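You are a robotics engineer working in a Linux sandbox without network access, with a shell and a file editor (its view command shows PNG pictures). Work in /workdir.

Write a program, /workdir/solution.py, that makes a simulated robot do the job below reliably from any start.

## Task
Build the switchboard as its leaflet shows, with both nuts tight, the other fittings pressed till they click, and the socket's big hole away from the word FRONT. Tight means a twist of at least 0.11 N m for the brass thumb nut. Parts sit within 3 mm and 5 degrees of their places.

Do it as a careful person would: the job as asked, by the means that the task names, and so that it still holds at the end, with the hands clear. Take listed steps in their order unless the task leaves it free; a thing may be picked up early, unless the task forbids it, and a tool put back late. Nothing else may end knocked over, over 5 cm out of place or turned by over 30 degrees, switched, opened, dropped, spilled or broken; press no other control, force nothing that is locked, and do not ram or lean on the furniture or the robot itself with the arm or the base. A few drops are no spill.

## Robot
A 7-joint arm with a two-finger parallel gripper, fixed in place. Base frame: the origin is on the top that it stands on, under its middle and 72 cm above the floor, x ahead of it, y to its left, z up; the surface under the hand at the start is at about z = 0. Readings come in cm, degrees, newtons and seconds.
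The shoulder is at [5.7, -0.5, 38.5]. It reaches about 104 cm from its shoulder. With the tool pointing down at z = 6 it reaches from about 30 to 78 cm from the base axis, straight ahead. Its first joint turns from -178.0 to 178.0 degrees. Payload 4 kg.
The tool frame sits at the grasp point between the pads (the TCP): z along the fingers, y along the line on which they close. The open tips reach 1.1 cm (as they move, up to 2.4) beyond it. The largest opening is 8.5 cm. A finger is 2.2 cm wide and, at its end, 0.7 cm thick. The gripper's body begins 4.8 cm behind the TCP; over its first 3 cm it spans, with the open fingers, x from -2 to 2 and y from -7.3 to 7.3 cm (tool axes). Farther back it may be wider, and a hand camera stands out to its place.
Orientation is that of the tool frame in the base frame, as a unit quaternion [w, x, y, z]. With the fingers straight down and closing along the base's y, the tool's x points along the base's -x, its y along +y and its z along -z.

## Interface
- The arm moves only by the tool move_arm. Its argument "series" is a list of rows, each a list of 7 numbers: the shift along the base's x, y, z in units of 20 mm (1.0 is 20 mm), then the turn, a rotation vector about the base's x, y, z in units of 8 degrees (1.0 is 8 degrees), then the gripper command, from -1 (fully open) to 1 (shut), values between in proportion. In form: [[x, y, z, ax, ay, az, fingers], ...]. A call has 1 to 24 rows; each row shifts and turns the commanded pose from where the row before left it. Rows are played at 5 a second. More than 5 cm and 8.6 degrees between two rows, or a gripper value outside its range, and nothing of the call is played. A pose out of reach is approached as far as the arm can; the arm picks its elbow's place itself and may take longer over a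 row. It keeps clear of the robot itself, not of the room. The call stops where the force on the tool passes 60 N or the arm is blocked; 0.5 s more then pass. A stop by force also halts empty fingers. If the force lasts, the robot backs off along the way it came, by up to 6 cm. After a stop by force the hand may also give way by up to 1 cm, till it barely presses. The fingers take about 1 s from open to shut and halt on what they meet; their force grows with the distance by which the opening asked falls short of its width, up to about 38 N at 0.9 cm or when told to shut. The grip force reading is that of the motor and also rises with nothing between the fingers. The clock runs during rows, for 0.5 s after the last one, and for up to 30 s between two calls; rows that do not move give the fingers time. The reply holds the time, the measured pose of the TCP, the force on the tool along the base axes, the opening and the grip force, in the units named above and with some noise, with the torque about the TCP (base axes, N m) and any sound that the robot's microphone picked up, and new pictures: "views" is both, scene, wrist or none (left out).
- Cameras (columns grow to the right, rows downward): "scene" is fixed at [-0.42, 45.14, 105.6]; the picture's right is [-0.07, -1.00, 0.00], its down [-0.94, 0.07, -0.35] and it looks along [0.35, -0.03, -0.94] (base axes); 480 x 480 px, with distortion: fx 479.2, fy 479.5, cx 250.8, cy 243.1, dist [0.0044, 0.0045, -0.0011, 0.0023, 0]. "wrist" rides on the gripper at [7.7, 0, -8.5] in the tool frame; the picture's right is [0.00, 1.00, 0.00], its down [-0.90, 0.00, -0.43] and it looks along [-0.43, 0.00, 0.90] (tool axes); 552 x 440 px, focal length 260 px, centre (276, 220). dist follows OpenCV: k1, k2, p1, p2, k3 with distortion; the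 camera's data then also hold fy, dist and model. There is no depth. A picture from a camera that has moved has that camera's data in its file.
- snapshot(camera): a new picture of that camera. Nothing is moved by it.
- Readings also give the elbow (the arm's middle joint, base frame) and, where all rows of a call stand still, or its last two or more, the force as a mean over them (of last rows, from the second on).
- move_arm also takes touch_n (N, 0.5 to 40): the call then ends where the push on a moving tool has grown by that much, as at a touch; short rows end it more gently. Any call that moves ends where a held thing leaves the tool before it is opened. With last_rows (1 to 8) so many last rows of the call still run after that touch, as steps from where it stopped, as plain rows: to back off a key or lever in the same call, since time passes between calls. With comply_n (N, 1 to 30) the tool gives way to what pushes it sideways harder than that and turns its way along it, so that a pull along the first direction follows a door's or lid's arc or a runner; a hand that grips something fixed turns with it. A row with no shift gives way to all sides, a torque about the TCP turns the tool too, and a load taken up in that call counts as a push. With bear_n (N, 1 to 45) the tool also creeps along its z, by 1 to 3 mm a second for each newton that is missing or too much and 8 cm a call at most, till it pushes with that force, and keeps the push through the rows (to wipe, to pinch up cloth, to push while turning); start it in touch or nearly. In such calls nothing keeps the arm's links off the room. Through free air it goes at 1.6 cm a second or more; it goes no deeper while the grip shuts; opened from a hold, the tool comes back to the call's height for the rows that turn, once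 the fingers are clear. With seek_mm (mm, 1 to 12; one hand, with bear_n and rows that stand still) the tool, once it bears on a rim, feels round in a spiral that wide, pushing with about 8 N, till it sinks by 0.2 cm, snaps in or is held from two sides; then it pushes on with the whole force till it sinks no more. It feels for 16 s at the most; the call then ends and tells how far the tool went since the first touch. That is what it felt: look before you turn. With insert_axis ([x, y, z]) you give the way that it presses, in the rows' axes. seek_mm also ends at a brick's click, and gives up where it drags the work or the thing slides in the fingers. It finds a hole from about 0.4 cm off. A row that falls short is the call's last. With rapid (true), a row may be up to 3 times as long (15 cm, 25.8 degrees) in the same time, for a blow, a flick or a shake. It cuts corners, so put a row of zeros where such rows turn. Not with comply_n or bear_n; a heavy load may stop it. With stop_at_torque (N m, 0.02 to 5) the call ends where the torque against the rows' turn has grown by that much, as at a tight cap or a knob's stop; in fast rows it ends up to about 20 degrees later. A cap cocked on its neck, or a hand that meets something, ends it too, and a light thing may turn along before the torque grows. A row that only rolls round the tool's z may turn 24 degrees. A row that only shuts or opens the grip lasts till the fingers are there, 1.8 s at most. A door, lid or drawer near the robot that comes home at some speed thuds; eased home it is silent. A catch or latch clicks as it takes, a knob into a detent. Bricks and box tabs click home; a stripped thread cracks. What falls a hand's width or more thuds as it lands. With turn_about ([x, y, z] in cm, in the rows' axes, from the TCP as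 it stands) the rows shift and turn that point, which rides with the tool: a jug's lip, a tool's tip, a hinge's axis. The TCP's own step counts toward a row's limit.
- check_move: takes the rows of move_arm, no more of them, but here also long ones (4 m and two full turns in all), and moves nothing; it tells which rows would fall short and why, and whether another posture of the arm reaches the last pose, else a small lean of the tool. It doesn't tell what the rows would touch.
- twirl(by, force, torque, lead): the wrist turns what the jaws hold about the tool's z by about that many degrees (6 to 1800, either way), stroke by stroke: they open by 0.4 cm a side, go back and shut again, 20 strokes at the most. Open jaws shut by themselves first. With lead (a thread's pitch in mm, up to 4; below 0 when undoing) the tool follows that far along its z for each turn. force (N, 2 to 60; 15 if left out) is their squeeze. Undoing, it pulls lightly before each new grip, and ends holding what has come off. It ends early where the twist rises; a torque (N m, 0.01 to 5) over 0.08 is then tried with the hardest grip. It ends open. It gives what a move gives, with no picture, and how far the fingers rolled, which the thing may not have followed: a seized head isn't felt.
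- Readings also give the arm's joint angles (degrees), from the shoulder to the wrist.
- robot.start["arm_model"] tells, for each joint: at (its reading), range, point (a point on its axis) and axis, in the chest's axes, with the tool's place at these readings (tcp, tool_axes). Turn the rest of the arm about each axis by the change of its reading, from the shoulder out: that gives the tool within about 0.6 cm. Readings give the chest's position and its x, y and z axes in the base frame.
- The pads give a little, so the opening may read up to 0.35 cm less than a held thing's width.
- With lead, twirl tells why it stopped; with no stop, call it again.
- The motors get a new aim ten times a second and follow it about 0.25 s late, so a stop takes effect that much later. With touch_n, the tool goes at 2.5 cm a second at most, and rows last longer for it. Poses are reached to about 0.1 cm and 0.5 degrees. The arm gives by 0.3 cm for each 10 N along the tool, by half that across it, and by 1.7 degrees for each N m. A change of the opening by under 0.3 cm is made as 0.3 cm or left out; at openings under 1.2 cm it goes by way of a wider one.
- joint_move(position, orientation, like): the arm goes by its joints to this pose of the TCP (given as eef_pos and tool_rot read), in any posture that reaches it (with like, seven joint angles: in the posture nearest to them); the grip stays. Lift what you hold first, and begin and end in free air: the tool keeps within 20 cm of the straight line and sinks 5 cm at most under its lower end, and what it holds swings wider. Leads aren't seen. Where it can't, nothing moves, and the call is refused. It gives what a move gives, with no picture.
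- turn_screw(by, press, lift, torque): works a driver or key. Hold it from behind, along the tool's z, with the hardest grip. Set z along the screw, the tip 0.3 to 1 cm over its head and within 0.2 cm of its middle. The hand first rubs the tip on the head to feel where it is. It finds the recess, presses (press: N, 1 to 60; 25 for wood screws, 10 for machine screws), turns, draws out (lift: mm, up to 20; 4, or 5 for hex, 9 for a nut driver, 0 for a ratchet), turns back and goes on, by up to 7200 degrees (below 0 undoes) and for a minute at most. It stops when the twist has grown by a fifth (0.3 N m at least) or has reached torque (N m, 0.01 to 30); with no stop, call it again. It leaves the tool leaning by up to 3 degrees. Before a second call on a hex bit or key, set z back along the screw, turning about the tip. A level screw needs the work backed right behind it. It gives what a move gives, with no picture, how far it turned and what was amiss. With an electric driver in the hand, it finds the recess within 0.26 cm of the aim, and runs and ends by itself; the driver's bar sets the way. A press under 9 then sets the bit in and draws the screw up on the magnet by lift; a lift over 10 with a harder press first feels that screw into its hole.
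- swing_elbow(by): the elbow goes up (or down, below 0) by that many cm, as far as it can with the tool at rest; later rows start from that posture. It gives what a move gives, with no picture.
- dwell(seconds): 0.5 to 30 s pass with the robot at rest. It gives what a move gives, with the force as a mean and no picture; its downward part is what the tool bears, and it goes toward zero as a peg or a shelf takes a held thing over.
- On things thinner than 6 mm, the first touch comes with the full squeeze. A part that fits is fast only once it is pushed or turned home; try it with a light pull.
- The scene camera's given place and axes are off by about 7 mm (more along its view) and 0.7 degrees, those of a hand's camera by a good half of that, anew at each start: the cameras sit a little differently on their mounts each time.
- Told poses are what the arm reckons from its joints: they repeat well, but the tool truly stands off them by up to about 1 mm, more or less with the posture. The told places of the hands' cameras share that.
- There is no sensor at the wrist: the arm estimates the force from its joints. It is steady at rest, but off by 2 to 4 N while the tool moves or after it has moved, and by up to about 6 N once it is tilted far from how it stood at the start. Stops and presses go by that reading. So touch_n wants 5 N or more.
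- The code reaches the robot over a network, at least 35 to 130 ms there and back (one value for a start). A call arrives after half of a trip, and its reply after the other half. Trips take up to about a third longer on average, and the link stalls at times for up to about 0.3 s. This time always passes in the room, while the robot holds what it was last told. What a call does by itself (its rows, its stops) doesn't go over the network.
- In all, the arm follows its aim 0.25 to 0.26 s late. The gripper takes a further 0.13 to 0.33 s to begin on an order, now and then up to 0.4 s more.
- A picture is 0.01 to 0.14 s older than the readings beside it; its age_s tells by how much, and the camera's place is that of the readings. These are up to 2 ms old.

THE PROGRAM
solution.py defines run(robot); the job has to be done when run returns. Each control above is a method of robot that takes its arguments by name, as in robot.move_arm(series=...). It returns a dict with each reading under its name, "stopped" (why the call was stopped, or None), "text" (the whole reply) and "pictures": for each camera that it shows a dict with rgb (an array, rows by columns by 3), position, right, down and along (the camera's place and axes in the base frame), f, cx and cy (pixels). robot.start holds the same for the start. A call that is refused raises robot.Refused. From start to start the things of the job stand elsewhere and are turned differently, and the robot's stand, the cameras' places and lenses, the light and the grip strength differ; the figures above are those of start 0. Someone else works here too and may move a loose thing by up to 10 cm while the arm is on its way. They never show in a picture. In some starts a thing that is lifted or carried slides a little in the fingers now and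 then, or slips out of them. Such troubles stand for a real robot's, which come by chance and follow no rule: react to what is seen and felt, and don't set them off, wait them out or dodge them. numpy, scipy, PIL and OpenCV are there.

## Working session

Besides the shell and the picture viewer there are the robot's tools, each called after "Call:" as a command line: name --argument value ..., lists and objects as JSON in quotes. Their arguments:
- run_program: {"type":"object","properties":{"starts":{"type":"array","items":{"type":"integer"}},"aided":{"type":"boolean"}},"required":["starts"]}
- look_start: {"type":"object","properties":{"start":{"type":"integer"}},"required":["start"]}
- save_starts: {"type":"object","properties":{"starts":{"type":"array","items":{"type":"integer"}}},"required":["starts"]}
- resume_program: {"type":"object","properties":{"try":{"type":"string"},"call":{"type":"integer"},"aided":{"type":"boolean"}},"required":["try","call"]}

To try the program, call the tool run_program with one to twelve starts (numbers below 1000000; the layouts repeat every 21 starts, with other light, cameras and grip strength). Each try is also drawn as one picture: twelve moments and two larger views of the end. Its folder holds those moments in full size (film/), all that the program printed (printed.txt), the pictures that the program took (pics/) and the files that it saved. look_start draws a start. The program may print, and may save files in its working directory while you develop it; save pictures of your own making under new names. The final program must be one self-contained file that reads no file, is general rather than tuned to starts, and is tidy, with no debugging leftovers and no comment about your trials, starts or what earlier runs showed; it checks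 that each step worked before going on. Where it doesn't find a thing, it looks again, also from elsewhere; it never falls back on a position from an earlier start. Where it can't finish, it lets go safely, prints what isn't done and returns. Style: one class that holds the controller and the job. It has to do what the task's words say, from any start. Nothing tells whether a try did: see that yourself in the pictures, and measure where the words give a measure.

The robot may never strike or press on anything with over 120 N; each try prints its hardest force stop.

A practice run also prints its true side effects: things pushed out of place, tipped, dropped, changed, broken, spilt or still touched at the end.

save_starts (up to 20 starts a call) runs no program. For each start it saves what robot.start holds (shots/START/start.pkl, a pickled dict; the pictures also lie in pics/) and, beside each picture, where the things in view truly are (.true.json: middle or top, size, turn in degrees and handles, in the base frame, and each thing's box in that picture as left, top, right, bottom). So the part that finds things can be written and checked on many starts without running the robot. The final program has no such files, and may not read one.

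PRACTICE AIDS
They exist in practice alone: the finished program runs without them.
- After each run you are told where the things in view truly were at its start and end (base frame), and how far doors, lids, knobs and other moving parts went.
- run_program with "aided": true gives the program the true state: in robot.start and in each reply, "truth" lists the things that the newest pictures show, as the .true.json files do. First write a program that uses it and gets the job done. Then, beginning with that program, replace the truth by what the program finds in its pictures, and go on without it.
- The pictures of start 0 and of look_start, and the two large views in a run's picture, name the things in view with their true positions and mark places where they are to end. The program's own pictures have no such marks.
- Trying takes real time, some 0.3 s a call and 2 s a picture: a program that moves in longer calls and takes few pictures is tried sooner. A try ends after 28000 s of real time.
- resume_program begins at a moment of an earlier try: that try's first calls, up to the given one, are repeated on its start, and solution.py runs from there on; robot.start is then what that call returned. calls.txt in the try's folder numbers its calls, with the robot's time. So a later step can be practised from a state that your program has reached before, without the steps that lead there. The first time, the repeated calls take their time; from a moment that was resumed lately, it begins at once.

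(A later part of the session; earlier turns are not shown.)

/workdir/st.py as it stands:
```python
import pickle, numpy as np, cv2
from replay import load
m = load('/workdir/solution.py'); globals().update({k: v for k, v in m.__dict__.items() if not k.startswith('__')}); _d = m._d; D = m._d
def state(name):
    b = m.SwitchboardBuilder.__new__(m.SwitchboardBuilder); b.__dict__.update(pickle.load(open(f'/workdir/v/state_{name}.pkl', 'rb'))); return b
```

```bash
cd /workdir; cat src/g_job.py
```

```text
# ---------------------------------------------------------------------------------------------
# The controller and the job

ATTEMPTS = 8
WORK_RADIUS = 55
ASSEMBLY_SPREAD = (.3, .3, .06, .05, .05, .6)
HOLD_SPREAD = (.15, .06, .1, .4, 1.5, .6)


class SwitchboardBuilder:
    """Surveys the table, then fetches, lines up and fits the parts in the leaflet's order.

    A step that goes wrong raises a RuntimeError; the hand is then freed and the step begun again.
    """

    def __init__(self, robot):
        self.robot = robot
        self.reply = robot.start
        self.aim = self.tool = self.measured_pose()
        self.opening = OPEN
        self.lens, self.wood = np.eye(4), None
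        self.free = blank_map()
        self.distances = distances_of(self.free)
        self.base = self.grid = self.held = self.grasp = self.lost = None
        self.loose, self.hints, self.decoys, self.blocks = [], [], [], []
        self.refused = np.zeros((0, 4, 4))
        self.steps = list(LEAFLET)
        self.module_widths = []
        self.clicks = self.pops = 0
        self.doubts = []

    # ----- Talking to the robot

    def measured_pose(self):
        w, x, y, z = self.reply['tool_rot']
        return pose(Rotation.from_quat([x, y, z, w]).as_matrix(), self.reply['eef_pos'])

    def height_over(self, frame):
        return self.tool[2, 3] - frame[2, 3]

    def call(self, control, **arguments):
        """Runs a control, and notes where the tool is, what was heard and whether the part is still held."""
        self.reply = getattr(self.robot, control)(**arguments)
        self.tool = self.measured_pose()
        text = self.reply['text']
        self.listen(text)
        if self.reply['stopped'] or 'out of reach' in text or control != 'move_arm' or 'bear_n' in arguments:
            self.aim = self.tool
        if self.held:
            self.held.pose = self.tool @ self.grasp.hold
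            if self.reply['grip_width'] < .5 * self.grasp.width or 'left the tool' in (self.reply['stopped'] or ''):
                self.lost, self.held = self.held, None
                raise RuntimeError(f'the {self.lost.kind} slipped out of the fingers')
        return not self.reply['stopped'] and 'out of reach' not in text

    def listen(self, text):
        """Counts the catches that have taken, and those that have let go again."""
        sounds = ' '.join(line for line in text.split('\n') if line.startswith('heard'))
        self.clicks += sounds.count('snap') + sounds.count('click')
        self.pops += sounds.count('pop')

    def rows_to(self, path, step=4.9, angle=8.5):
        rows, start = [], self.aim
        fingers = float(np.clip(1 - 2 * self.opening / OPEN, -1, 1))
        for end, length in zip(path, np.broadcast_to(step, len(path))):
            shift, rotation = end[:3, 3] - start[:3, 3], turn_between(start, end)
            count = int(np.ceil(max(norm(shift) / length, norm(rotation) / angle, 1e-6)))
            rows += [[*(shift / count / 2).tolist(), *(rotation / count / 8).tolist(), fingers]] * count
            start = end
        return rows

    def move(self, path, step=4.9, rest=0, look=False, **guards):
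        """Moves the tool along some poses and rests for some rows; tells whether it got to the end."""
        rows = self.rows_to([*path, *[path[-1]] * (3 if look else rest)], step if np.isscalar(step) else
                            [*step, *[1] * (3 if look else rest)])
        self.aim = path[-1]
        for first in range(0, len(rows), 24):
            views = {'views': 'wrist'} if look and first + 24 >= len(rows) else {}
            if not self.call('move_arm', series=rows[first:first + 24], **views, **guards):
                return False
        return True

    def set_fingers(self, opening):
        self.opening = opening
        self.move([self.aim], rest=2)

    def settle(self, goal):
        """Brings the tool's measured pose, not just its aim, to a goal."""
        self.move([goal], step=1.2, rest=2)
        if not within(self.tool, shifted(goal, Z * self.height_over(goal)), .03, .2):
            self.move([goal @ inv(self.tool) @ self.aim], step=1.2, rest=2)

    def picture(self):
        """The picture of the last call, or else a new one."""
        if 'wrist' not in self.reply.get('pictures', {}):
            self.move([self.aim], look=True)
        return develop(self.reply['pictures']['wrist'], self.tool, self.reply['grip_width'], self.lens, self.wood)

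    def in_reach(self, path):
        picked = np.unique(np.linspace(0, len(path) - 1, 22).round().astype(int))
        rows = self.rows_to([path[index] for index in picked], 99, 179)
        text = self.robot.check_move(series=rows)['text']
        self.listen(text)
        return 'every row is in reach' in text

    # ----- Getting about

    def roots(self):
        return [root for root in (self.base, self.grid) if root]

    def assembly(self):
        return [member for root in self.roots() for member in [root, *root.riders]]

    def scenery(self, but=None):
        return [thing for thing in self.assembly() + self.loose if thing is not but]

    def room(self, tools, opening, but=None, load=np.zeros((0, 4))):
        return clearance(tools, opening, self.distances, self.scenery(but) + self.blocks, load)

    def room_on(self, path):
        """The room along a path for the hand as it is now, with the table counted in."""
        load = part_balls(self.held, self.grasp.hold) if self.held else np.zeros((0, 4))
        opening = self.grasp.width if self.held else max(self.opening, self.reply['grip_width'])
        lowest = np.minimum(table_room(path, opening), carried(path, load[:, :3])[..., 2].min(1, initial=99))
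        return np.minimum(self.room(path, opening, load=load), np.minimum(lowest, path[:, 2, 3] - 2) + .5)

    def effort(self, tools):
        """The strain of some poses, raised near those that have turned out to be out of reach."""
        apart = norm((tools[:, None] - self.refused) * [1.6, 1.6, 1.6, .25], axis=(2, 3))
        return strain(tools) + 80 * np.exp(-apart).sum(1)

    def whereabouts(self):
        """The aim in polar terms, with the twist counted as far round as the joints have gone."""
        here, joints = polar(self.aim[None])[0], self.reply['joint angles']
        here[5] += 360 * round((joints[4] + joints[6] - here[5]) / 360)
        return here

    def routes(self, goal):
        """The best ways to a pose in polar terms, with the room along them: up, perhaps inwards, over and down."""
        ends = np.array([self.whereabouts(), goal])
        pulls = [np.outer(which, pull) for which in ((1, 0), (0, 1), (1, 1))
                 for pull in ((0, -10), (0, -22), (9, -14), (-9, -14), (0, 8))]
        highest, options, routes = ends[:, 2].max(), [], []
        for floor, rise, pair in product((0, highest), (0, 3, 7, 13, 24), [np.zeros((2, 2)), *pulls]):
            tops = ends.copy()
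            tops[:, 2] = np.minimum(np.maximum(ends[:, 2], floor) + rise, max(highest, 36))
            corners = np.array([ends[0], tops[0], *(tops + np.c_[pair, np.zeros((2, 4))]), tops[1], ends[1]])
            options.append((norm(np.diff(corners[:, :3], axis=0), axis=1).sum() / 4, corners))
        for length, corners in sorted(options, key=lambda option: option[0]):
            if len(routes) > 2 and length > routes[0][0] + 4:
                break
            path = trace(corners)
            room = self.room_on(path)
            away = norm(path[:, None, :3, 3] - path[[0, -1], :3, 3], axis=2)
            lack = np.minimum((room[[0, -1]] + .25 * away).min(1), 2.5) - room
            cost = length + 10 * (np.maximum(lack, 0) ** 2).sum() + 100 * (strain(path[1:]) >= 50).sum()
            routes = sorted(routes + [(cost, path, room)], key=lambda route: route[0])
        return [route[1:] for route in routes[:12] if route[0] < routes[0][0] + 40]

    def raise_elbow(self):
        """Brings the elbow back up when it has drifted aside, unless that would straighten the wrist."""
        sunk = forearm(self.aim[None])[1][0, 2] - self.reply['elbow'][2]
        if sunk > 2 and droop(self.aim[None])[0] > 15 and self.reply['joint angles'][5] > 0:
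            self.call('swing_elbow', by=40)

    def unwind(self):
        """Brings the arm into its plain posture; tells whether it was out of it."""
        _, _, swivel, _, roll, bend, _ = self.reply['joint angles']
        if max(abs(swivel), abs(roll)) < 12 and bend > 25:
            return False
        azimuth, *_, twist = self.whereabouts()
        azimuth = np.clip(azimuth, -85, 85)
        stages = from_polar(np.array([[azimuth, radius, height, 0, 0, np.clip(twist, -120, 120)]
                                      for radius, height in ((42, 16), (36, 16), (48, 16), (40, 28))]))
        low = stages[:3][self.room_on(stages[:3]) > 2.5]
        for stage in [*low[:1], stages[3]]:
            if self.follow_route(stage):
                self.call('swing_elbow', by=40)
                return True
        self.move(self.routes(np.array([azimuth, 28, 31, 0, -29, twist]))[0][0])
        x, y, z, w = Rotation.from_matrix(self.aim[:3, :3]).as_quat()
        with suppress(self.robot.Refused):
            self.call('joint_move', position=self.aim[:3, 3].tolist(), orientation=[w, x, y, z],
                      like=[float(angle) for angle in (azimuth, 8, 0, 128, 0, 15, wrap(twist))])
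        return True

    def follow_route(self, goal, then=(), look=False):
        """Takes the best route that suits the arm's joints as they are; tells whether there is one."""
        routes = self.routes(polar(goal[None])[0])
        costs = []
        for path, _ in routes:
            if min(costs, default=np.inf) > len(costs) or len(costs) < 3:
                costs.append(posture_cost(self.reply['joint angles'], np.array([*path, *then]), self.distances))
        for index in np.argsort(costs + np.arange(len(costs)))[:3]:
            path, room = routes[index]
            if costs[index] < 50 and self.in_reach([*path, *then]):
                if not self.move(path, np.where(room < 1.5, 2.5, 4.9), look=look):
                    raise RuntimeError('the arm was stopped on its way')
                return True
        return False

    def travel(self, goal, then=(), look=False):
        """Goes round the obstacles to a pose from which some further poses are in reach; tells whether it could."""
        self.raise_elbow()
        if self.follow_route(goal, then, look) or (self.unwind() and self.follow_route(goal, then, look)):
            return True
        self.refused = np.array([*self.refused, [goal, *then][bool(then)]])
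        return False

    def look_from(self, eye, point, heading=None):
        """Takes a picture of a point from as near to an eye's place, and to a heading, as there is room."""
        tools, costs = [], []
        inward = (SHOULDER - point) * [1, 1, 0] / norm((SHOULDER - point)[:2])
        for turned, pitch, rise, pull in product(range(0, 360, 30), (0, 20, 40, 60), (0, 7, 15), (0, 8, 18, 30, -10)):
            axes = tool_axes(turned, pitch)
            place = eye + Z * rise + inward * pull
            ray = (point - place) @ axes
            if ray[2] > 0 and -.55 < ray[0] / ray[2] < .1 and abs(ray[1]) < .6 * ray[2]:
                tools.append(pose(axes, place - axes @ CAMERA))
                costs.append(rise + 1.5 * abs(pull) + (0 if heading is None else abs(wrap(turned - heading)) / 8))
        tools = np.array(tools)
        costs += (squeeze_cost(np.minimum(self.room(tools, OPEN), tools[:, 2, 3] - 9), 3)
                  + norm((polar(tools) - self.whereabouts())[:, 3:], axis=1) / 40)
        self.opening = OPEN
        for _ in range(8):
            if self.travel(tools[(costs + self.effort(tools)).argmin()], look=True):
                return self.picture()
        raise RuntimeError('a view is out of reach')

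    # ----- Finding the parts

    def look_around(self, offset):
        """Takes pictures of the table from an outer and an inner arc; a view that is barred is tried again later."""
        scene = self.robot.start['pictures']['scene']
        middle = bearing(scene['position'] - scene['along'] * scene['position'][2] / scene['along'][2] - SHOULDER)
        azimuths = np.linspace(max(middle + offset - 62, -92), min(middle + offset + 54, 92), 4)
        if self.whereabouts()[0] > azimuths.mean():
            azimuths = azimuths[::-1]
        goals, pictures = [], []
        for radius, height, pitch, arc in ((47, 44, 33, azimuths), (36, 41, 5, azimuths[::-1])):
            for azimuth in arc:
                axes = tool_axes(azimuth, pitch)
                eye = SHOULDER * [1, 1, 0] + turn(Z * azimuth) @ [radius, 0, height]
                goals.append(polar(pose(axes, eye - axes @ CAMERA)[None])[0])
        self.move([shifted(self.aim, Z * max(0, 33 - self.aim[2, 3]))])
        for goal in goals:
            if self.move(trace(np.array([self.whereabouts(), goal])), look=True):
                pictures.append(self.picture())
            elif len(goals) < 14:
                goals.append(goal)
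        return pictures or [self.picture()]

    def survey(self, attempt):
        """Looks over the table, measures the base and lists the parts."""
        pictures = self.look_around(offset=(0, -18, 18, -60, 60)[attempt % 5])
        self.wood = table_tone(np.vstack([tones_of(picture.rgb)[::2, ::2] for picture in pictures]))
        pictures = [develop(picture.shot, picture.tool, picture.opening, self.lens, self.wood) for picture in pictures]
        long_parts = []
        for kind in LONG:
            long_parts += filter(None, [find_long(kind, pictures, long_parts, SHOULDER + 20 * X, 62)])
        long_parts = [part for part in long_parts if part.trust > LIKELY / 2]
        if not long_parts or long_parts[0].kind != 'base':
            raise RuntimeError('the base is not in sight')
        self.base, *self.loose = long_parts
        self.calibrate(pictures, (5, 4, 3, 2))
        self.update_map(pictures)
        self.calibrate(pictures + self.study_base(), (4, 3, 2, 2))
        self.take_stock(pictures, middle_of(self.base), WORK_RADIUS + 10)
        clear_over_leaflet(self.free, self.base.pose)
        self.distances = distances_of(self.free)

    def calibrate(self, pictures, reaches):
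        """Finds how the camera sits on the hand, from the edges of the long parts."""
        self.lens = fit_edges(pictures, self.scenery(), ON_TABLE, reaches=reaches, lens=self.lens)
        for picture in pictures:
            mount(picture, self.lens)

    def update_map(self, pictures):
        for picture in pictures:
            carve(self.free, picture, self.scenery())
        self.distances = distances_of(self.free)

    def study_base(self):
        """Looks at the base from both sides, and turns its frame so that FRONT is at the front."""
        pictures = []
        for attempt in range(3):
            frame = self.base.pose
            ends = sorted((1, -1), key=lambda end: -self.aim[:3, 0] @ frame[:3, 0] * end)
< truncated lines 290-520 >
...an_set_down(self, x):
        """Where to set the held part down: on bare table, upright if it can be, and easy to take again."""
        part, hold, opening = self.held, self.grasp.hold, opening_for(self.grasp.width)
        spots = np.array([SHOULDER * [1, 1, 0] + turn(Z * azimuth) @ X * radius
                          for radius in range(30, 68, 5) for azimuth in range(-90, 91, 5)])
        room = room_at(spots + 2 * Z, self.distances, self.scenery() + self.blocks)
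        costs = (norm(spots - middle_of(part), axis=1) + norm(spots - middle_of(self.base), axis=1)) / 12
        costs += 3 * np.maximum(9 - room, 0)
        chosen = [index for index in np.argsort(costs) if room[index] > 3.5][:60 if part.kind in LONG else 25]
        rest_cost = rest_costs(part.kind, hold[None], opening)[0]
        tilt, quarters = rests_of(part.kind)[rest_cost.argmin()]
        frames = np.array([level(*spots[index], yaw) @ resting(part.kind, tilt)
                           for index in chosen for yaw in range(0, 360, 20)])
        tools = frames @ inv(hold)
        starts = np.array([backed_off(tool, 5) for tool in tools])
        room = np.minimum(self.room(tools, opening, load=part_balls(part, hold)), self.room(starts, opening))
        costs = (np.repeat(costs[chosen], 18) + np.maximum(self.effort(tools), strain(starts)) + squeeze_cost(room, 2.5)
                 + norm((polar(tools) - self.whereabouts())[:, 3:], axis=1) / 40)
        options, here = [], self.whereabouts()
        for _ in range(30):
            index = costs.argmin()
            onward = self.plan_grasp(new_thing(part.kind, frames[index]), x)
            route = trace(np.array([here, here + [0, 0, 5, 0, 0, 0], *polar(np.array([starts[index], tools[index]]))]))
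            awkward = min(posture_cost(self.reply['joint angles'], route, self.distances), 50) / 4
            later = (onward.cost if onward else 999) + awkward
            options.append((costs[index] + later, index))
            if later < 100 * quarters + 22 + 12 * (quarters > 0) + len(options):
                break
            costs[index % 18::18] += 2
            costs[index] = np.inf
        return tools[min(options)[1]]

    def set_down(self, x):
        """Sets the held part down on the table, and notes where it stands."""
        part = self.held
        for _ in range(12):
            place = self.plan_set_down(x)
            if not self.travel(shifted(place, 2.5 * Z), then=[place, backed_off(place, 5)]):
                continue
            self.move([shifted(place, -.1 * Z)], step=.4, touch_n=7)
            if self.height_over(place) < 1.2:
                part.pose = place @ self.grasp.hold
                self.loose.append(part)
                self.let_go(opening_for(self.grasp.width))
                return
            self.blocks.append(new_thing('socket', level(*middle_of(part)[:2])))
            self.move([shifted(self.aim, 3 * Z)], step=1.5)
        raise RuntimeError(f'there is no place to set the {part.kind} down')

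    # ----- Fitting

    def measure_hold(self, picture):
        """Measures how the part sits in the fingers, where it may have slid; tells whether it could."""
        pivot = self.tool @ pose(position=Z * (tip_reach(self.grasp.width) - .4))
        start, axes = self.tool @ self.grasp.first_hold, tool_axes(bearing(self.tool[:3, 0]))
        guesses = []
        for offset in product((0, .3, -.3), (0,), (0, .45, .9)):
            guess = new_thing(self.held.kind, shifted(start, axes @ offset))
            fit_edges([picture], [guess], HOLD_SPREAD, axes=axes, reaches=(5, 3, 2))
            motion = inv(pivot) @ guess.pose @ inv(start) @ pivot
            aside, _, out = motion[:3, 3]
            guess.trust = guess.agreement - .38 * abs(aside) - max(-.6 * out, .33 * out) - .5 * abs(motion[0, 2])
            guesses.append(guess)
        best = max(guesses, key=lambda guess: guess.trust)
        self.held.pose, self.held.agreement, self.grasp.hold = best.pose, best.agreement, inv(self.tool) @ best.pose
        return best.agreement > .2

    def line_up(self, kind, x):
        """Brings the held part over its place, by what the camera shows of both; returns the tool's pose at home."""
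        way = HANDLING[kind]
        lift = Z * (way.hover - way.seat)
        seats = self.seats(kind, x, self.grasp.hold)
        for _ in seats:
            seat = seats[(self.seat_costs(kind, seats, self.grasp.opening)
                          + np.abs(polar(seats)[:, 5] - self.whereabouts()[5]) / 40).argmin()]
            if self.travel(shifted(seat, lift), then=[seat], look=True):
                break
        else:
            raise RuntimeError(f'the place of the {kind} is out of reach')
        for _ in range(4):
            picture = self.picture()
            if not self.measure_hold(picture):
                raise RuntimeError(f'the {kind} has shifted in the fingers')
            if read_lens([picture], self.held).kind != kind:
                raise RuntimeError(f'the part in the hand is no {kind}')
            if not self.follow_assembly([picture]):
                self.find_assembly()
            seats = self.seats(kind, x, self.grasp.hold)
            seat = min(seats, key=lambda seat: difference(seat, self.tool)[1])
            if -seat[2, 2] < np.cos(np.radians(way.lean + 14)):
                raise RuntimeError(f'the {kind} has turned in the fingers')
            if within(self.tool, shifted(seat, lift), .5, 2.5):
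                return seat
            if within(self.tool, shifted(seat, lift), 2, 30):
                self.move([shifted(seat, lift)], step=1.2, look=True)
            elif not self.travel(shifted(seat, lift), then=[seat], look=True):
                break
        raise RuntimeError(f'the {kind} could not be lined up')

    def find_assembly(self):
        """Finds the base after it has been moved, and carries over what is on it."""
        self.move([shifted(self.aim, 14 * Z)], look=True)
        pictures, before = [self.picture()], self.base.pose
        guesses = [new_thing('base', before @ level(x, y, 0, yaw))
                   for x, y, yaw in product(range(-8, 9, 8), range(-8, 9, 8), range(-30, 31, 5))]
        masks = [unexplained(pictures[0], [self.held] if self.held else [])]
        best = max((match(pictures, masks, guesses[k:k + 13], 5)[0] for k in range(0, len(guesses), 13)),
                   key=lambda guess: guess.score)
        self.place_assembly([best.pose] * 2)
        if not (self.follow_assembly(pictures) and self.follow_assembly(pictures)):
            raise RuntimeError('the base is not where it was')

    def feel_for_place(self):
        self.move([self.aim], rest=2, bear_n=10, seek_mm=4, insert_axis=[0, 0, -1])

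    def insert(self, kind, seat):
        """Lowers the part into its place, feeling for it if it meets the rim; tells whether it went in."""
        way = HANDLING[kind]
        gap = way.mouth - way.seat
        above, slack = shifted(seat, Z * (gap + .35)), min(.6 * gap, .6)
        self.move([shifted(seat, Z * self.height_over(seat))], step=1.2)
        if not self.move([above], step=.5, touch_n=10):
            return False
        self.settle(above)
        self.move([shifted(self.aim, -Z * (gap + .5))], step=.25, touch_n=7)
        if self.height_over(seat) > slack:
            self.feel_for_place()
        return self.height_over(seat) <= slack

    def push(self, force, depth):
        """Pushes down till the force is there, then eases off."""
        if self.move([shifted(self.aim, -Z * depth)], step=.15, touch_n=force):
            self.move([self.tool], rest=1)

    def push_in_grip(self, seat, forces):
        """Pushes the held part with growing force; tells whether it has clicked."""
        for force in forces:
            if not self.latched():
                self.push(force, self.height_over(seat) + force / 15)
        return self.latched()

    def snap_in(self, seat):
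        """Pushes home a part that may be resting on a rim too low to feel; tells whether it has clicked."""
        if not self.push_in_grip(seat, (20, 28)):
            self.feel_for_place()
        return self.push_in_grip(seat, (28,))

    def latched(self):
        return self.clicks > self.pops

    def press(self, part, force):
        """Presses on a fitted part with the finger tips; tells whether it sits in its place."""
        contact = part.pose @ part.contact
        above = shifted(contact, 3.4 * Z)
        self.opening = HANDLING[part.kind].presser
        if not within(self.aim, above, 8, 20) and not self.travel(above, then=[contact]):
            return False
        self.move([shifted(self.aim, Z * max((above - self.aim)[2, 3], 0)), above], step=2, rest=4)
        self.move([shifted(contact, -.1 * Z)], step=.4, touch_n=6)
        self.push(force, self.height_over(contact) + 2)
        height = self.height_over(contact)
        self.move([above], step=1.5)
        return abs(height) < .5

    def press_home(self, kind, seat):
        """Presses a part till it clicks, first in the grip, then from above; tells whether it is in its place."""
        part = self.held
        if kind not in SHALLOW:
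            self.push_in_grip(seat, (20, 28))
        part.pose = seat @ self.grasp.hold
        part.contact = inv(part.pose) @ pressing_pose(part, seat[:3, :3])
        self.let_go(self.grasp.width + 1.2)
        seated = True
        for force in (30, 36, 40, 40):
            if not self.latched() or self.pops and force == 30:
                seated = self.press(part, force)
        if self.pops and self.grid:
            for rank, neighbour in enumerate(reversed(self.grid.riders)):
                if not (rank and self.latched()):
                    self.press(neighbour, 30)
        return seated or self.latched()

    def twirl(self, way):
        """Turns the nut on (1) or off (-1) till the twist rises or it comes free; returns the angle."""
        angle, height = 0, self.tool[2, 3]
        for _ in range(5):
            self.call('twirl', by=1800 * way, force=15, lead=NUT_PITCH * 10 * way, torque=.2)
            angle += abs(self.reply['fingers rolled'])
            if self.reply['stopped']:
                break
            followed = way * NUT_PITCH * min(angle / 360, NUT_TURNS)
            self.move([shifted(self.tool, Z * (height - followed - self.tool[2, 3]))], rest=1)
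        return angle

    def tighten(self, seat):
        """Lets the nut sit on its stud, and twirls it down; tells whether it got tight at the thread's end.

        A nut that binds early or never gets tight is taken off again.
        """
        nut, self.held, width = self.held, None, self.grasp.width
        self.set_fingers(width + .9)
        frame = level(*nut.pose[:2, 3], HANDLING['nut'].seat)
        start = pose(tool_axes(bearing(seat[:3, 0])), frame[:3, 3] + Z * (.25 + tip_reach(width)))
        self.settle(start)
        tight = self.twirl(1) > .7 * NUT_TURNS * 360 and 'rose to the torque' in (self.reply['stopped'] or '')
        if not tight:
            self.twirl(-1)
            if abs(self.reply['grip_width'] - width) < .3:
                self.held, self.opening = nut, 0
                self.grasp.hold = self.grasp.first_hold = inv(start) @ frame
                raise RuntimeError('the nut does not run down its stud')
        self.let_go(width + 1.2)
        return tight

    def fit(self, kind, x):
        """Fits the held part and adds it to the assembly."""
        part, way = self.held, HANDLING[kind]
        self.clicks = self.pops = 0
        for tries_left in (2, 1, 0):
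            seat = self.line_up(kind, x)
            if self.insert(kind, seat) and (kind not in SHALLOW or self.snap_in(seat) or not tries_left):
                break
            self.move([shifted(self.aim, Z * (way.hover - way.seat - self.height_over(seat)))], step=.8)
        else:
            raise RuntimeError(f'the {kind} does not go in')
        if kind == 'grid':
            if self.height_over(seat) > .3:
                raise RuntimeError('the grid does not go down')
            self.let_go(self.grasp.width + 1.2)
            self.grid = part
            part.pose = self.base.pose @ level(0, 0, RIM)
            return
        if not (self.tighten(seat) if kind == 'nut' else self.press_home(kind, seat)):
            self.lost = part
            raise RuntimeError(f'the {kind} is not fast')
        if kind == 'nut':
            part.pose = self.base.pose @ level(x, 0, GRID_TOP)
        elif not self.latched():
            self.doubts.append(kind)
        (self.base if kind in ('terminal', 'nut') else self.grid).riders.append(part)

    # ----- The job

    def free_hand(self, x=0):
        """Lifts the hand out of whatever it was doing, and sets down what it holds."""
        if self.aim[2, 3] < 13:
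            self.move([shifted(backed_off(self.aim, 0 if self.held else 3), 3 * Z)], step=.5, touch_n=25)
        if self.held:
            self.set_down(x)

    def complete(self, kind, x, attempt):
        """Fetches and fits one part."""
        if attempt % 3 == 0:
            self.refused = self.refused[:0]
        if attempt:
            self.free_hand(x)
        self.fetch(kind, x)
        self.fit(kind, x)

    def persist(self, task, *arguments):
        """Does a task, beginning again after each setback; tells whether it got done."""
        for attempt in range(ATTEMPTS):
            try:
                task(*arguments, attempt)
                return True
            except (RuntimeError, self.robot.Refused) as error:
                print(f'Setback: {error}.')
        return False

    def withdraw(self, attempt):
        """Leaves the hand empty and clear of the work; what can't be set down elsewhere is lowered where it is."""
        if self.held and attempt > 2:
            self.held = None
            self.move([shifted(self.aim, -Z * self.aim[2, 3])], step=.5, touch_n=7)
            self.let_go(opening_for(self.grasp.width))
        self.free_hand()
        azimuth = np.clip(self.whereabouts()[0], -80, 80)
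        places = from_polar(np.array([[azimuth, radius, 28, 0, 0, 0] for radius in (42, 36, 50)]))
        if self.base and not any(self.travel(place) for place in places):
            self.move([shifted(self.aim, 5 * Z)], step=1.5)

    def build(self):
        """Does the job as far as it can be done, and tells how far that is."""
        if self.persist(self.survey):
            while self.steps and self.persist(self.complete, *self.steps[0]):
                self.steps.pop(0)
        self.persist(self.withdraw)
        if self.steps:
            print(f'Not fitted: {", ".join(kind for kind, _ in self.steps)}.')
        if self.doubts:
            print(f'In place, but no click was heard: {", ".join(self.doubts)}.')
        if not self.steps and not self.doubts:
            print('The switchboard is built.')


def run(robot):
    SwitchboardBuilder(robot).build()
```

```bash
cd /workdir; sed -n 284,525p src/g_job.py
```

```text
    def study_base(self):
        """Looks at the base from both sides, and turns its frame so that FRONT is at the front."""
        pictures = []
        for attempt in range(3):
            frame = self.base.pose
            ends = sorted((1, -1), key=lambda end: -self.aim[:3, 0] @ frame[:3, 0] * end)
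            for end, side in zip(ends, (1, -1) if attempt % 2 else (-1, 1)):
                eye = apply(frame, [5 * end, (7 + 2 * attempt) * side, 23])
                pictures.append(self.look_from(eye, middle_of(self.base), bearing(frame[:3, 0] * end)))
            self.follow_assembly(pictures[-2:])
            front, back = np.nan_to_num([lettering(pictures, self.base, side) for side in (-1, 1)], nan=.17)
            if abs(front - back) > .1:
                if back > front:
                    self.base.pose = self.base.pose @ level(0, 0, 0, 180)
                return pictures
        raise RuntimeError('the word FRONT is not in sight')

    def missing(self, kind):
        """How many parts of a kind's family are still needed but not found."""
        family = family_of(kind)
        return sum(step[0] in family for step in self.steps) - sum(part.kind in family for part in self.loose)

    def on_table(self, point):
        """Whether bare table has been seen next to a point that the arm can get to."""
        column, row = np.rint(cell_of(point)).astype(int)
        bare = self.free[0, max(row - 9, 0):row + 10, max(column - 9, 0):column + 10].sum()
        return abs(bearing(point - SHOULDER)) < 110 and bare > 40

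    def take_stock(self, pictures, centre, radius, tumbled=False):
        """Adds the missing parts that some pictures show near a place; doubtful ones are kept as hints."""
        found = [find_long(kind, pictures, self.scenery(), centre, min(radius, 60))
                 for kind in LONG[1:] if self.missing(kind) > 0]
        kinds = [kind for kind in HANDLING if kind not in LONG and self.missing(kind) > 0]
        if kinds:
            self.update_map(pictures)
            masks = [unexplained(picture, self.scenery()) for picture in pictures]
            found += [identify(pictures, masks, self.scenery(), spot, kinds, tumbled)
                      for spot in find_spots(pictures, masks, centre, radius) if self.on_table(spot)]
        found = [part for part in found if part and not stands_at(self.blocks, part)]
        for part in found:
            part.trust -= max(norm(middle_of(part) - middle_of(self.base)) - WORK_RADIUS, 0) / 20
        for part in sorted(found, key=lambda part: -part.trust):
            if not stands_at(self.loose, part) and (part.trust > SURE or not stands_at(self.decoys, part)):
                if part.trust > LIKELY and self.missing(part.kind) > 0:
                    self.loose.append(part)
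                elif part.trust > 0:
                    self.hints.append(part)
        self.update_map(pictures)

    def forget(self, part):
        self.loose = [other for other in self.loose if other is not part]

    def candidates(self, kind):
        """The loose parts that may be of a kind, likeliest and nearest first."""
        parts = [part for part in self.loose
                 if part.kind == kind or (part.kind in family_of(kind) and part.pose[2, 2] < .9)]
        return sorted(parts, key=lambda part: (part.kind != kind, part.pose[2, 2] < .9,
                                               norm(middle_of(part) - self.aim[:3, 3])))

    def search(self, kind):
        """Looks for a part where it was lost, then at doubtful spots, then all over the table."""
        family = family_of(kind)
        if self.missing(kind) <= 0:
            self.hints = [part for part in self.loose if part.kind in family] + self.hints
            self.loose = [part for part in self.loose if part.kind not in family]
        leads = [*filter(None, [self.lost]), *[hint for hint in self.hints if hint.kind in family][:3]]
        self.lost, self.hints = None, [hint for hint in self.hints if hint.kind not in family]
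        places = [middle_of(part) * [1, 1, 0] for part in leads]
        middle, first = bearing(middle_of(self.base) - SHOULDER), [*places, self.aim[:3, 3]][0]
        sweep = [SHOULDER * [1, 1, 0] + turn(Z * azimuth) @ X * radius
                 for radius, spacing in ((24, 40), (50, 26), (75, 20))
                 for azimuth in np.arange(middle - 80, middle + 81, spacing) if abs(azimuth) < 102]
        missing = self.missing(kind)
        for place in places + sorted(filter(self.on_table, sweep), key=lambda place: norm(place - first)):
            across = turn(Z * bearing(place - SHOULDER)) @ Y
            pictures = [self.look_from(place + 28 * Z + side * across, place) for side in (-7, 7)]
            self.follow_assembly(pictures)
            self.take_stock(pictures, place, 24, tumbled=True)
            if self.missing(kind) < missing and self.candidates(kind):
                return
        if not self.candidates(kind):
            raise RuntimeError(f'the {kind} is not in sight')

    def recognise(self, part):
        """Measures a part from close by; if it isn't there any more, looks round it and returns None."""
        pictures, others = [self.picture()], self.scenery(but=part)
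        masks = [unexplained(pictures[0], others)]
        self.forget(part)
        seen = new_thing(part.kind, part.pose)
        fit_edges(pictures, [seen], ON_TABLE, others, reaches=(7, 4, 3, 2))
        appraise(pictures, masks, seen)
        if part.kind in LONG:
            seen.trust = seen.agreement + min(seen.quality, .6) - seen.crowding
        else:
            tumbled = bool(seen.trust < SURE or (part.kind not in NARROW and part.pose[2, 2] < .9))
            rival = identify(pictures, masks, others, middle_of(part), family_of(part.kind), tumbled)
            if rival and (seen.trust < LIKELY or merit(rival) > merit(seen) * (1.03 if rival.kind == seen.kind else .9)):
                seen = rival
        if seen.trust > LIKELY - .2 * (part.kind == 'nut') or (seen.agreement > .5 and stands_at(self.decoys, seen)):
            self.loose.append(read_lens(pictures, seen))
            return seen
        self.decoys.append(part)
        missing = self.missing(part.kind)
        self.take_stock(pictures, middle_of(part), 14)
        self.lost = part if self.missing(part.kind) == missing else None
        return None

    def place_assembly(self, frames):
        """Puts the base and the grid, with all that is on them, level at two poses."""
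        for root, frame, height in zip(self.roots(), frames, (0, RIM)):
            move_thing(root, level(*frame[:2, 3], height, bearing(frame[:3, 0])) @ inv(root.pose))

    def follow_assembly(self, pictures):
        """Measures the base and the grid anew, as they slide a little under the work; tells whether they are there.

        Their edges repeat along the board, so the fit is begun from several places along it.
        """
        roots = self.roots()
        before, fits = [root.pose for root in roots], []
        for slide in np.linspace(-.8, .8, 9):
            self.place_assembly([before[-1] @ level(slide, 0)] * 2)
            fit_edges(pictures, roots, ASSEMBLY_SPREAD, [self.held] if self.held else [], reaches=(5, 3, 2))
            agreement = (roots[0].agreement + 2 * roots[-1].agreement) / 3
            fits.append((agreement - .02 * abs(slide), [root.pose for root in roots]))
        agreement, frames = max(fits, key=lambda fit: fit[0])
        self.place_assembly(frames if agreement > .4 else before)
        return agreement > .4

    # ----- Taking and setting down

    def seats(self, kind, x, hold):
        """The tool's poses that put a part, held so, home."""
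        carrier = self.base if kind in ('terminal', 'grid', 'nut') else self.grid
        home = carrier.pose @ level(x, 0, HANDLING[kind].seat - carrier.pose[2, 3])
        spins = ONE_WAY if kind in NARROW else HANDLING[kind].spins
        return np.array([home @ level(0, 0, 0, spin) for spin in spins]) @ inv(hold)

    def seat_costs(self, kind, seats, opening):
        way = HANDLING[kind]
        high = level(0, 0, way.hover - way.seat + 2) @ seats
        return (np.maximum(self.effort(seats), strain(high))
                + squeeze_cost(clearance(seats, opening, self.distances, []), 2))

    def plan_grasp(self, part, x):
        """The best way to take a part: so that it can be fitted, else so that it can be set down better."""
        grasps = grasps_of(part)
        tools = np.array([grasp.tool for grasp in grasps])
        holds = np.array([grasp.hold for grasp in grasps])
        starts = np.array([backed_off(tool) for tool in tools])
        costs = np.maximum(self.effort(tools), strain(starts))
        costs[(costs >= 50) | (table_room(tools, OPEN) < .6)] = np.inf
        costs += ([grasp.pitch ** 2 / 250 + abs(grasp.skew) for grasp in grasps]
                  + norm((polar(starts) - self.whereabouts())[:, 3:], axis=1) / 30)
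        onward = rest_costs(part.kind, holds, OPEN).min(1)
        for index in np.flatnonzero(costs < np.inf):
            grasp = grasps[index]
            if grasp.final:
                cost = self.seat_costs(part.kind, self.seats(part.kind, x, grasp.hold), grasp.opening).min()
                grasp.final = cost < 50
                onward[index] = cost if grasp.final else onward[index]
        costs += onward
        best = None
        for index in np.argsort(costs)[:150]:
            if costs[index] == np.inf or (best and costs[index] >= best.cost):
                break
            grasp = grasps[index]
            approach = np.array([backed_off(grasp.tool, gap) for gap in (0, 2, 4.5, STAND_OFF)])
            room = self.room(approach, grasp.opening, part).min()
            if room < .5 and (tight := self.room(approach, grasp.opening - .8, part).min()) > room + .1:
                grasp.opening, room = grasp.opening - .8, tight
            grasp.cost = costs[index] + squeeze_cost(room) + 150 * (room < .1)
            if not best or grasp.cost < best.cost:
                best = grasp
        return best

    def fetch(self, kind, x):
        """Ends with a part of a kind held so that it can be fitted."""
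        for round_ in range(1, 25):
            if self.lost or not self.candidates(kind):
                self.search(kind)
            part = self.candidates(kind)[0]
            if round_ % 8 == 0:
                self.forget(part)
                self.lost = part
                continue
            grasp = self.plan_grasp(part, x)
            if not grasp:
                raise RuntimeError(f'the {kind} is out of reach')
            self.opening = grasp.opening
            if not self.travel(backed_off(grasp.tool), then=[grasp.tool], look=True):
                continue
            part = self.recognise(part)
            if not any(part is other for other in self.candidates(kind)):
                continue
            grasp = self.plan_grasp(part, x)
            near = grasp and within(self.aim, backed_off(grasp.tool), 3.5, 25)
            if near and self.in_reach([backed_off(grasp.tool, 5), grasp.tool]) and self.take(part, grasp):
                if grasp.final:
                    return
                self.set_down(x)
        raise RuntimeError(f'the {kind} could not be taken')

    def take(self, part, grasp):
        """Closes the fingers on a part and lifts it; tells whether they hold what was expected."""
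        self.opening = grasp.opening
        self.move([backed_off(grasp.tool, 5)], step=2.5)
        if not self.move([grasp.tool], step=.5, touch_n=10) and not within(self.tool, grasp.tool, .3, 3):
            self.refused = np.array([*self.refused, grasp.tool])
            raise RuntimeError(f'the fingers met something on the way to the {part.kind}')
        self.set_fingers(0)
        width = self.reply['grip_width']
        across = (part.kind == 'regulator' and grasp.final and self.module_widths
                  and width > np.median(self.module_widths) + .055)
        if across or not -.4 < width - grasp.width < (.25 if grasp.final else .7):
            part.pose = part.pose @ level(0, 0, 0, 90 * bool(across))
            self.let_go(grasp.opening)
            return False
        if part.kind in NARROW and grasp.final:
            self.module_widths.append(width)
        error = inv(self.tool) @ grasp.tool
        grasp.hold = grasp.first_hold = shifted(grasp.hold, error[:3, 3] * [1, 0, 1])
        self.forget(part)
        self.held, self.grasp = part, grasp
        raised = shifted(self.aim, .8 * Z)
        self.move([raised, backed_off(raised, 2.5 / max(-raised[2, 2], .6))], step=1.5)
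        if self.height_over(grasp.tool) < 1:
            self.blocks.append(part)
            self.let_go(grasp.opening)
        return bool(self.held)

    def let_go(self, opening):
        """Opens the fingers and draws them back."""
        self.held = None
        self.set_fingers(opening)
        self.move([shifted(backed_off(self.aim, 4), 1.5 * Z)], step=2)

    def plan_set_down(self, x):
        """Where to set the held part down: on bare table, upright if it can be, and easy to take again."""
        part, hold, opening = self.held, self.grasp.hold, opening_for(self.grasp.width)
        spots = np.array([SHOULDER * [1, 1, 0] + turn(Z * azimuth) @ X * radius
                          for radius in range(30, 68, 5) for azimuth in range(-90, 91, 5)])
        room = room_at(spots + 2 * Z, self.distances, self.scenery() + self.blocks)
```

```bash
cd /workdir; cat src/e_search.py; cat sv.py; cat n1.py
```

```text
# ---------------------------------------------------------------------------------------------
# Searching the table

ON_TABLE = (1., 1., .02, .1, .1, 10.)
LIKELY, SURE = .6, .9
UPRIGHT = (0, 0, 0)
ON_SIDE = (0, 87, 0)


def plan_view(pictures, layers, centre, radius, height, cell, method=cv2.INTER_LINEAR):
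    """Samples each picture's layer on a level square grid; NaN where the picture doesn't show it."""
    span = np.arange(-radius, radius + cell / 2, cell, dtype=np.float32)
    points = np.dstack([*np.meshgrid(span + centre[0], span + centre[1]), np.full((len(span),) * 2, height)])
    return points, np.array([sample(layer.astype(np.float32), project(picture, points), np.nan, method)
                             for picture, layer in zip(pictures, layers)])


def mean_known(values):
    known = ~np.isnan(values)
    return np.where(known, values, 0).sum(0) / np.maximum(known.sum(0), 1)


def best_views(pictures, masks, point, count=3):
    """The pictures, with their masks, that show a point from nearest."""
    near = [(scale_at(picture, point) * in_view(picture, point + 2.5 * np.array([X, -X, Y, -Y, 0 * Z])).mean() ** 2
             * -(point - picture.camera[:3, 3])[2] / norm(point - picture.camera[:3, 3]) ** 2, index)
            for index, picture in enumerate(pictures)]
    near = sorted(near, reverse=True)
    chosen = [index for worth, index in near[:count] if worth > .25 * near[0][0]]
    return [pictures[index] for index in chosen], [masks[index] for index in chosen]


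def find_long(kind, pictures, others, centre, radius):
    """Finds the base, the grid or the cover lying on the table."""
    shape, cell = SHAPES[kind], .5
    colour = {'base': WHITE, 'grid': GREY, 'cover': BROWN}[kind]
    solids = np.flatnonzero(shape.colours == colour)
    masks = [unexplained(picture, others) for picture in pictures]
    layers = [np.where(mask, EVIDENCE[colour][picture.tone], np.nan) for picture, mask in zip(pictures, masks)]
    points, views = plan_view(pictures, layers, centre, radius + 16, shape.high[solids, 2].max(), cell)
    evidence = mean_known(views).astype(np.float32)
    span = np.arange(-32, 32.1, 1 / 3) * cell
    local = np.dstack(np.meshgrid(span, span)).reshape(-1, 2)
    own = inside(local, shape.low[solids, :2] - 1e-3, shape.high[solids, :2] + 1e-3)
    around = inside(local, shape.low[solids, :2] - 1.5, shape.high[solids, :2] + 1.5) & ~own
    pattern = (own / own.sum() - around / around.sum()).reshape(len(span), -1).astype(np.float32)
    yaws = range(0, 180, 4)
    turned = [cv2.warpAffine(pattern, cv2.getRotationMatrix2D((96, 96), -yaw, 1), pattern.shape) for yaw in yaws]
    fits = np.array([cv2.matchTemplate(evidence, cv2.blur(image, (3, 3))[::3, ::3].copy(), cv2.TM_CCORR)
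                     for image in turned])
    best, points, found = fits.max(0), points[32:-32, 32:-32], []
    while len(found) < 5 and best.max() > 0 and not any(thing.trust > SURE for thing in found):
        peak = np.unravel_index(best.argmax(), best.shape)
        best[norm(points - points[peak], axis=2) < 10] = 0
        yaw = yaws[fits[:, peak[0], peak[1]].argmax()]
        views = best_views(pictures, masks, points[peak], 4)
        if views[0]:
            guesses = [new_thing(kind, level(*points[peak][:2], 0, yaw + flip + change))
                       for flip in (0, 180)[:1 + (kind == 'grid')] for change in (-3, -1.5, 0, 1.5, 3)]
            thing = match(*views, guesses, 1.2)[0]
            fit_edges(views[0], [thing], ON_TABLE, others)
            found.append(appraise(*views, thing))
    return max(found, key=lambda thing: thing.trust, default=None)


def find_spots(pictures, masks, centre, radius):
    """The middles of small patches that are not table in any picture and have table round them."""
    cell = .3
    layers = [np.where(mask, FOREIGN[picture.tone], np.nan) for picture, mask in zip(pictures, masks)]
    points, views = plan_view(pictures, layers, centre, radius + 6, .8, cell)
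    least = np.fmin.reduce(views, 0)
    solid = np.nan_to_num(least + mean_known(views)).astype(np.float32) / 2
    distance = norm(np.indices((37, 37)) - 18, axis=0) * cell
    ring = ((distance > 4.2) & (distance < 5.4)).astype(np.float32)
    blob = cv2.GaussianBlur(solid, (0, 0), 2) + cv2.GaussianBlur(solid, (0, 0), 5)
    bare = cv2.filter2D(np.where(np.isnan(least), .5, 1 - least).astype(np.float32), -1, ring / ring.sum())
    peaks = (blob == cv2.dilate(blob, np.ones((11, 11), np.uint8))) & (blob > .5) & (bare > .5)
    return [point for point in points[peaks] if norm(point[:2] - centre[:2]) <= radius]


def poses_to_try(kind, tumbled):
    """The tilts in which a part can lie, each with the turns about the vertical that look different."""
    half, full = range(0, 180, 15), range(0, 360, 15)
    if kind in ROUND:
        return [(UPRIGHT, [0])] + [((90, 0, 0), full)] * tumbled + [((180, 0, 0), [0])] * (tumbled and kind == 'knob')
    if kind in NARROW:
        return [(ON_SIDE, full), (UPRIGHT, half)] + [((84, 0, 0), full), ((180, 0, 0), half)] * tumbled
    upright = {'terminal': half, 'regulator': range(0, 90, 15), 'socket': full}[kind]
    side = 90 if kind == 'terminal' else 85
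    return [(UPRIGHT, upright)] + [((side, 0, 0), full), ((0, side, 0), full), ((180, 0, 0), half)] * tumbled


def read_face(pictures, thing):
    """Tells an upright socket, and which way it faces, from the regulator by its three holes."""
    holes = np.array([(0, 1.1, FACE), (-.95, -.7, FACE), (.95, -.7, FACE)])
    face = np.array([(x, y, FACE) for x in np.linspace(-1.8, 1.8, 7) for y in np.linspace(-1.8, 1.8, 7)])
    turns = [thing.pose @ level(0, 0, 0, yaw) for yaw in (0, 90, 180, 270)]
    plain = [np.median(np.nan_to_num(brightness(picture, apply(thing.pose, face)), nan=5)) for picture in pictures]
    depth = [mean_known(np.array([tone - brightness(picture, apply(frame, holes))
                                  for picture, tone in zip(pictures, plain)])).min() for frame in turns]
    if max(depth) > .3:
        return new_thing('socket', turns[int(np.argmax(depth))])
    return new_thing('regulator', thing.pose)


def read_lens(pictures, thing):
    """Tells the indicator from a rocker by its red lens, if a picture shows its face."""
    if thing.kind not in family_of('rocker'):
        return thing
    lens = apply(thing.pose, [(x, y, FACE + .12) for x in (-.45, 0, .45) for y in np.linspace(-1.2, 1.2, 9)])
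    redness = []
    for picture in pictures:
        ray = picture.camera[:3, 3] - lens.mean(0)
        if ray @ thing.pose[:3, 2] > .45 * norm(ray) and in_view(picture, lens).mean() > .6:
            tones = sample(tones_of(picture.rgb), project(picture, lens[in_view(picture, lens)])[None])[0]
            redness.append(np.percentile(tones[:, 1], 85) - picture.wood[1])
    if redness:
        thing.kind = 'indicator' if max(redness) > .1 else 'rocker'
        thing.shape = SHAPES[thing.kind]
    return thing


def lettering(pictures, base, side):
    """How much darker the base's board is where the word FRONT would be on this side; NaN if out of sight."""
    strip = np.array([(x, side * y, 1.2) for x in np.linspace(-1.2, 1.2, 13) for y in (3.2, 3.45, 3.7)])
    darkness = []
    for picture in pictures:
        word, left, right = (brightness(picture, apply(base.pose, strip + X * x)).mean() for x in (0, -3, 3))
        if not hidden(apply(base.pose, strip + Z * .05), picture.camera[:3, 3], base).any():
            darkness.append(np.fmin(left, right) - word)
    return np.fmax.reduce(darkness + [np.nan])


def stands_at(things, thing):
    """Whether one of some things stands where this one does."""
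    return any(norm(middle_of(thing) - middle_of(other)) < 2 for other in things)


def merit(thing):
    return thing.score * (thing.agreement + 1)


def identify(pictures, masks, others, point, kinds, tumbled=False):
    """Tells which of some kinds of part lies at a point, and how; None if none does."""
    pictures, masks = best_views(pictures, masks, point)
    if not pictures:
        return None
    _, (tones,) = plan_view(pictures[:1], [np.where(masks[0], pictures[0].tone, 0)], point, 2.6, point[2], .2,
                            cv2.INTER_NEAREST)
    present = (EVIDENCE[:, np.nan_to_num(tones).astype(int)] > .4).sum((1, 2)) * .04 > .6
    guesses = [new_thing(kind, level(*point[:2], 0, yaw) @ resting(kind, tilt))
               for kind in kinds if present[SHAPES[kind].colours[int(kind in NARROW + WIDE)]]
               for tilt, yaws in poses_to_try(kind, tumbled) for yaw in yaws]
    if not guesses:
        return None
    guesses = match(pictures[:2], masks, guesses, 2.)
    if appraise(pictures, masks, guesses[0]).quality < .1 or guesses[0].crowding > .5:
        return None
    finalists = []
    for guess in guesses[:16]:
        if len(finalists) < 5 and not any(guess.kind == other.kind and norm(guess.pose[:3, 2] - other.pose[:3, 2]) < .4
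                                          for other in finalists):
            finalists.append(guess)
    for index, guess in enumerate(finalists):
        fit_edges(pictures, [guess], ON_TABLE, others, reaches=(3, 2, 2))
        if guess.kind in WIDE and guess.pose[2, 2] > .9:
            guess = finalists[index] = read_face(pictures, guess)
            fit_edges(pictures, [guess], ON_TABLE, others, reaches=(2,))
        appraise(pictures, masks, guess)
    return read_lens(pictures, max(finalists, key=merit))
"""sv.py TAG RUNS...: static survey on recorded pictures; prints misses against the truth"""
import sys, os, glob, pickle, json, time
from st import *
NAMES = {'switchboard base': 'base', 'grid frame': 'grid', 'terminal block': 'terminal', 'brass thumb nut': 'nut', 'rocker module': 'rocker', 'fan regulator module': 'regulator', 'red indicator module': 'indicator', 'socket module': 'socket', 'black charger module': 'charger', 'cover plate': 'cover', 'regulator knob': 'knob'}
def shots(run, upto=10 ** 9):
    L = pickle.load(open(run + '/calls.pkl', 'rb'))
    names = sorted(glob.glob(run + '/pics/*_wrist.png'), key=lambda f: int(os.path.basename(f).split('_')[0]))[1:]
    for n, (name, k, o) in enumerate(L, 1):
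        if n > upto: break
        if 'wrist' in o.get('pictures', {}):
            f = names.pop(0); o['pictures']['wrist']['rgb'] = cv2.imread(f)[..., ::-1].copy(); o['n'] = n; yield o
class Static(m.SwitchboardBuilder):
    def move(s, *a, look=False, **k):
        if look: s.reply = s.feed.pop(0); s.tool = s.aim = s.measured_pose()
        return True
    def look_from(s, *a): s.move(look=True); return s.picture()
def survey(run):
    feed = list(shots(run, 22)); st = run.split('start')[-1]
    R = SimpleNamespace(start=dict(feed[0], pictures={'scene': dict(position=np.array([0, 40, 100.]), along=np.array([.3, 0, -.9]))}))
    b = Static(R); b.feed = list(feed); b.survey(0)
    T = []
    for o in feed[:8]:
        for t in o.get('truth') or []:
            if t['name'] in NAMES and not any(norm(np.array(t['centre']) - c) < 1 for _, c in T): T.append((NAMES[t['name']], np.array(t['centre'])))
    return b, T
if __name__ == '__main__':
    for run in sys.argv[1:]:
        b, T = survey(run); out = []; tr = {}
        for k, c in T:
            if k == 'base': continue
            near = [p for p in b.loose if norm(middle_of(p) - c) < 1.2 and p.kind in family_of(k)]
            if near: tr[k] = min(tr.get(k, 9), near[0].trust)
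            else: out.append(f'MISS {k}{c[:2]} ' + str([D(p) for p in b.hints if norm(middle_of(p) - c) < 2]))
        out += ['FALSE ' + D(p) for p in b.loose if not any(norm(middle_of(p) - c) < 1.2 and p.kind in family_of(k) for k, c in T)]
        print(run[5:], ' '.join(f'{k[:3]}{v:.2f}' for k, v in sorted(tr.items())), *out, flush=True)
from sv import *
b, T = survey('runs/030_start106'); print(b.wood)
c = np.array([13.4, 12.1, .9])
for o in shots('runs/030_start106', 100):
    w, x, y, z = o['tool_rot']; P = develop(o['pictures']['wrist'], pose(Rotation.from_quat([x, y, z, w]).as_matrix(), o['eef_pos']), o['grip_width'], b.lens, b.wood)
    if in_view(P, c[None])[0]:
        t = tones_of(P.rgb) - P.wood; a = np.arange(12) * np.pi / 6; r = np.c_[np.cos(a), np.sin(a), 0 * a]
        f = lambda pts: np.median(sample(t.astype(np.float32), project(P, pts)[None])[0], 0).round(2)
        g = lambda pts, E: sample(E[P.tone], project(P, pts)[None]).mean().round(2)
        print(o['n'], P.wood.round(2), 'nut', f(c + .7 * r), g(c + .7 * r, EVIDENCE[BRASS]), g(c + .7 * r, FOREIGN), 'ring', f(c * [1, 1, 0] + 2.5 * r), g(c + 2.5 * r, FOREIGN))
```

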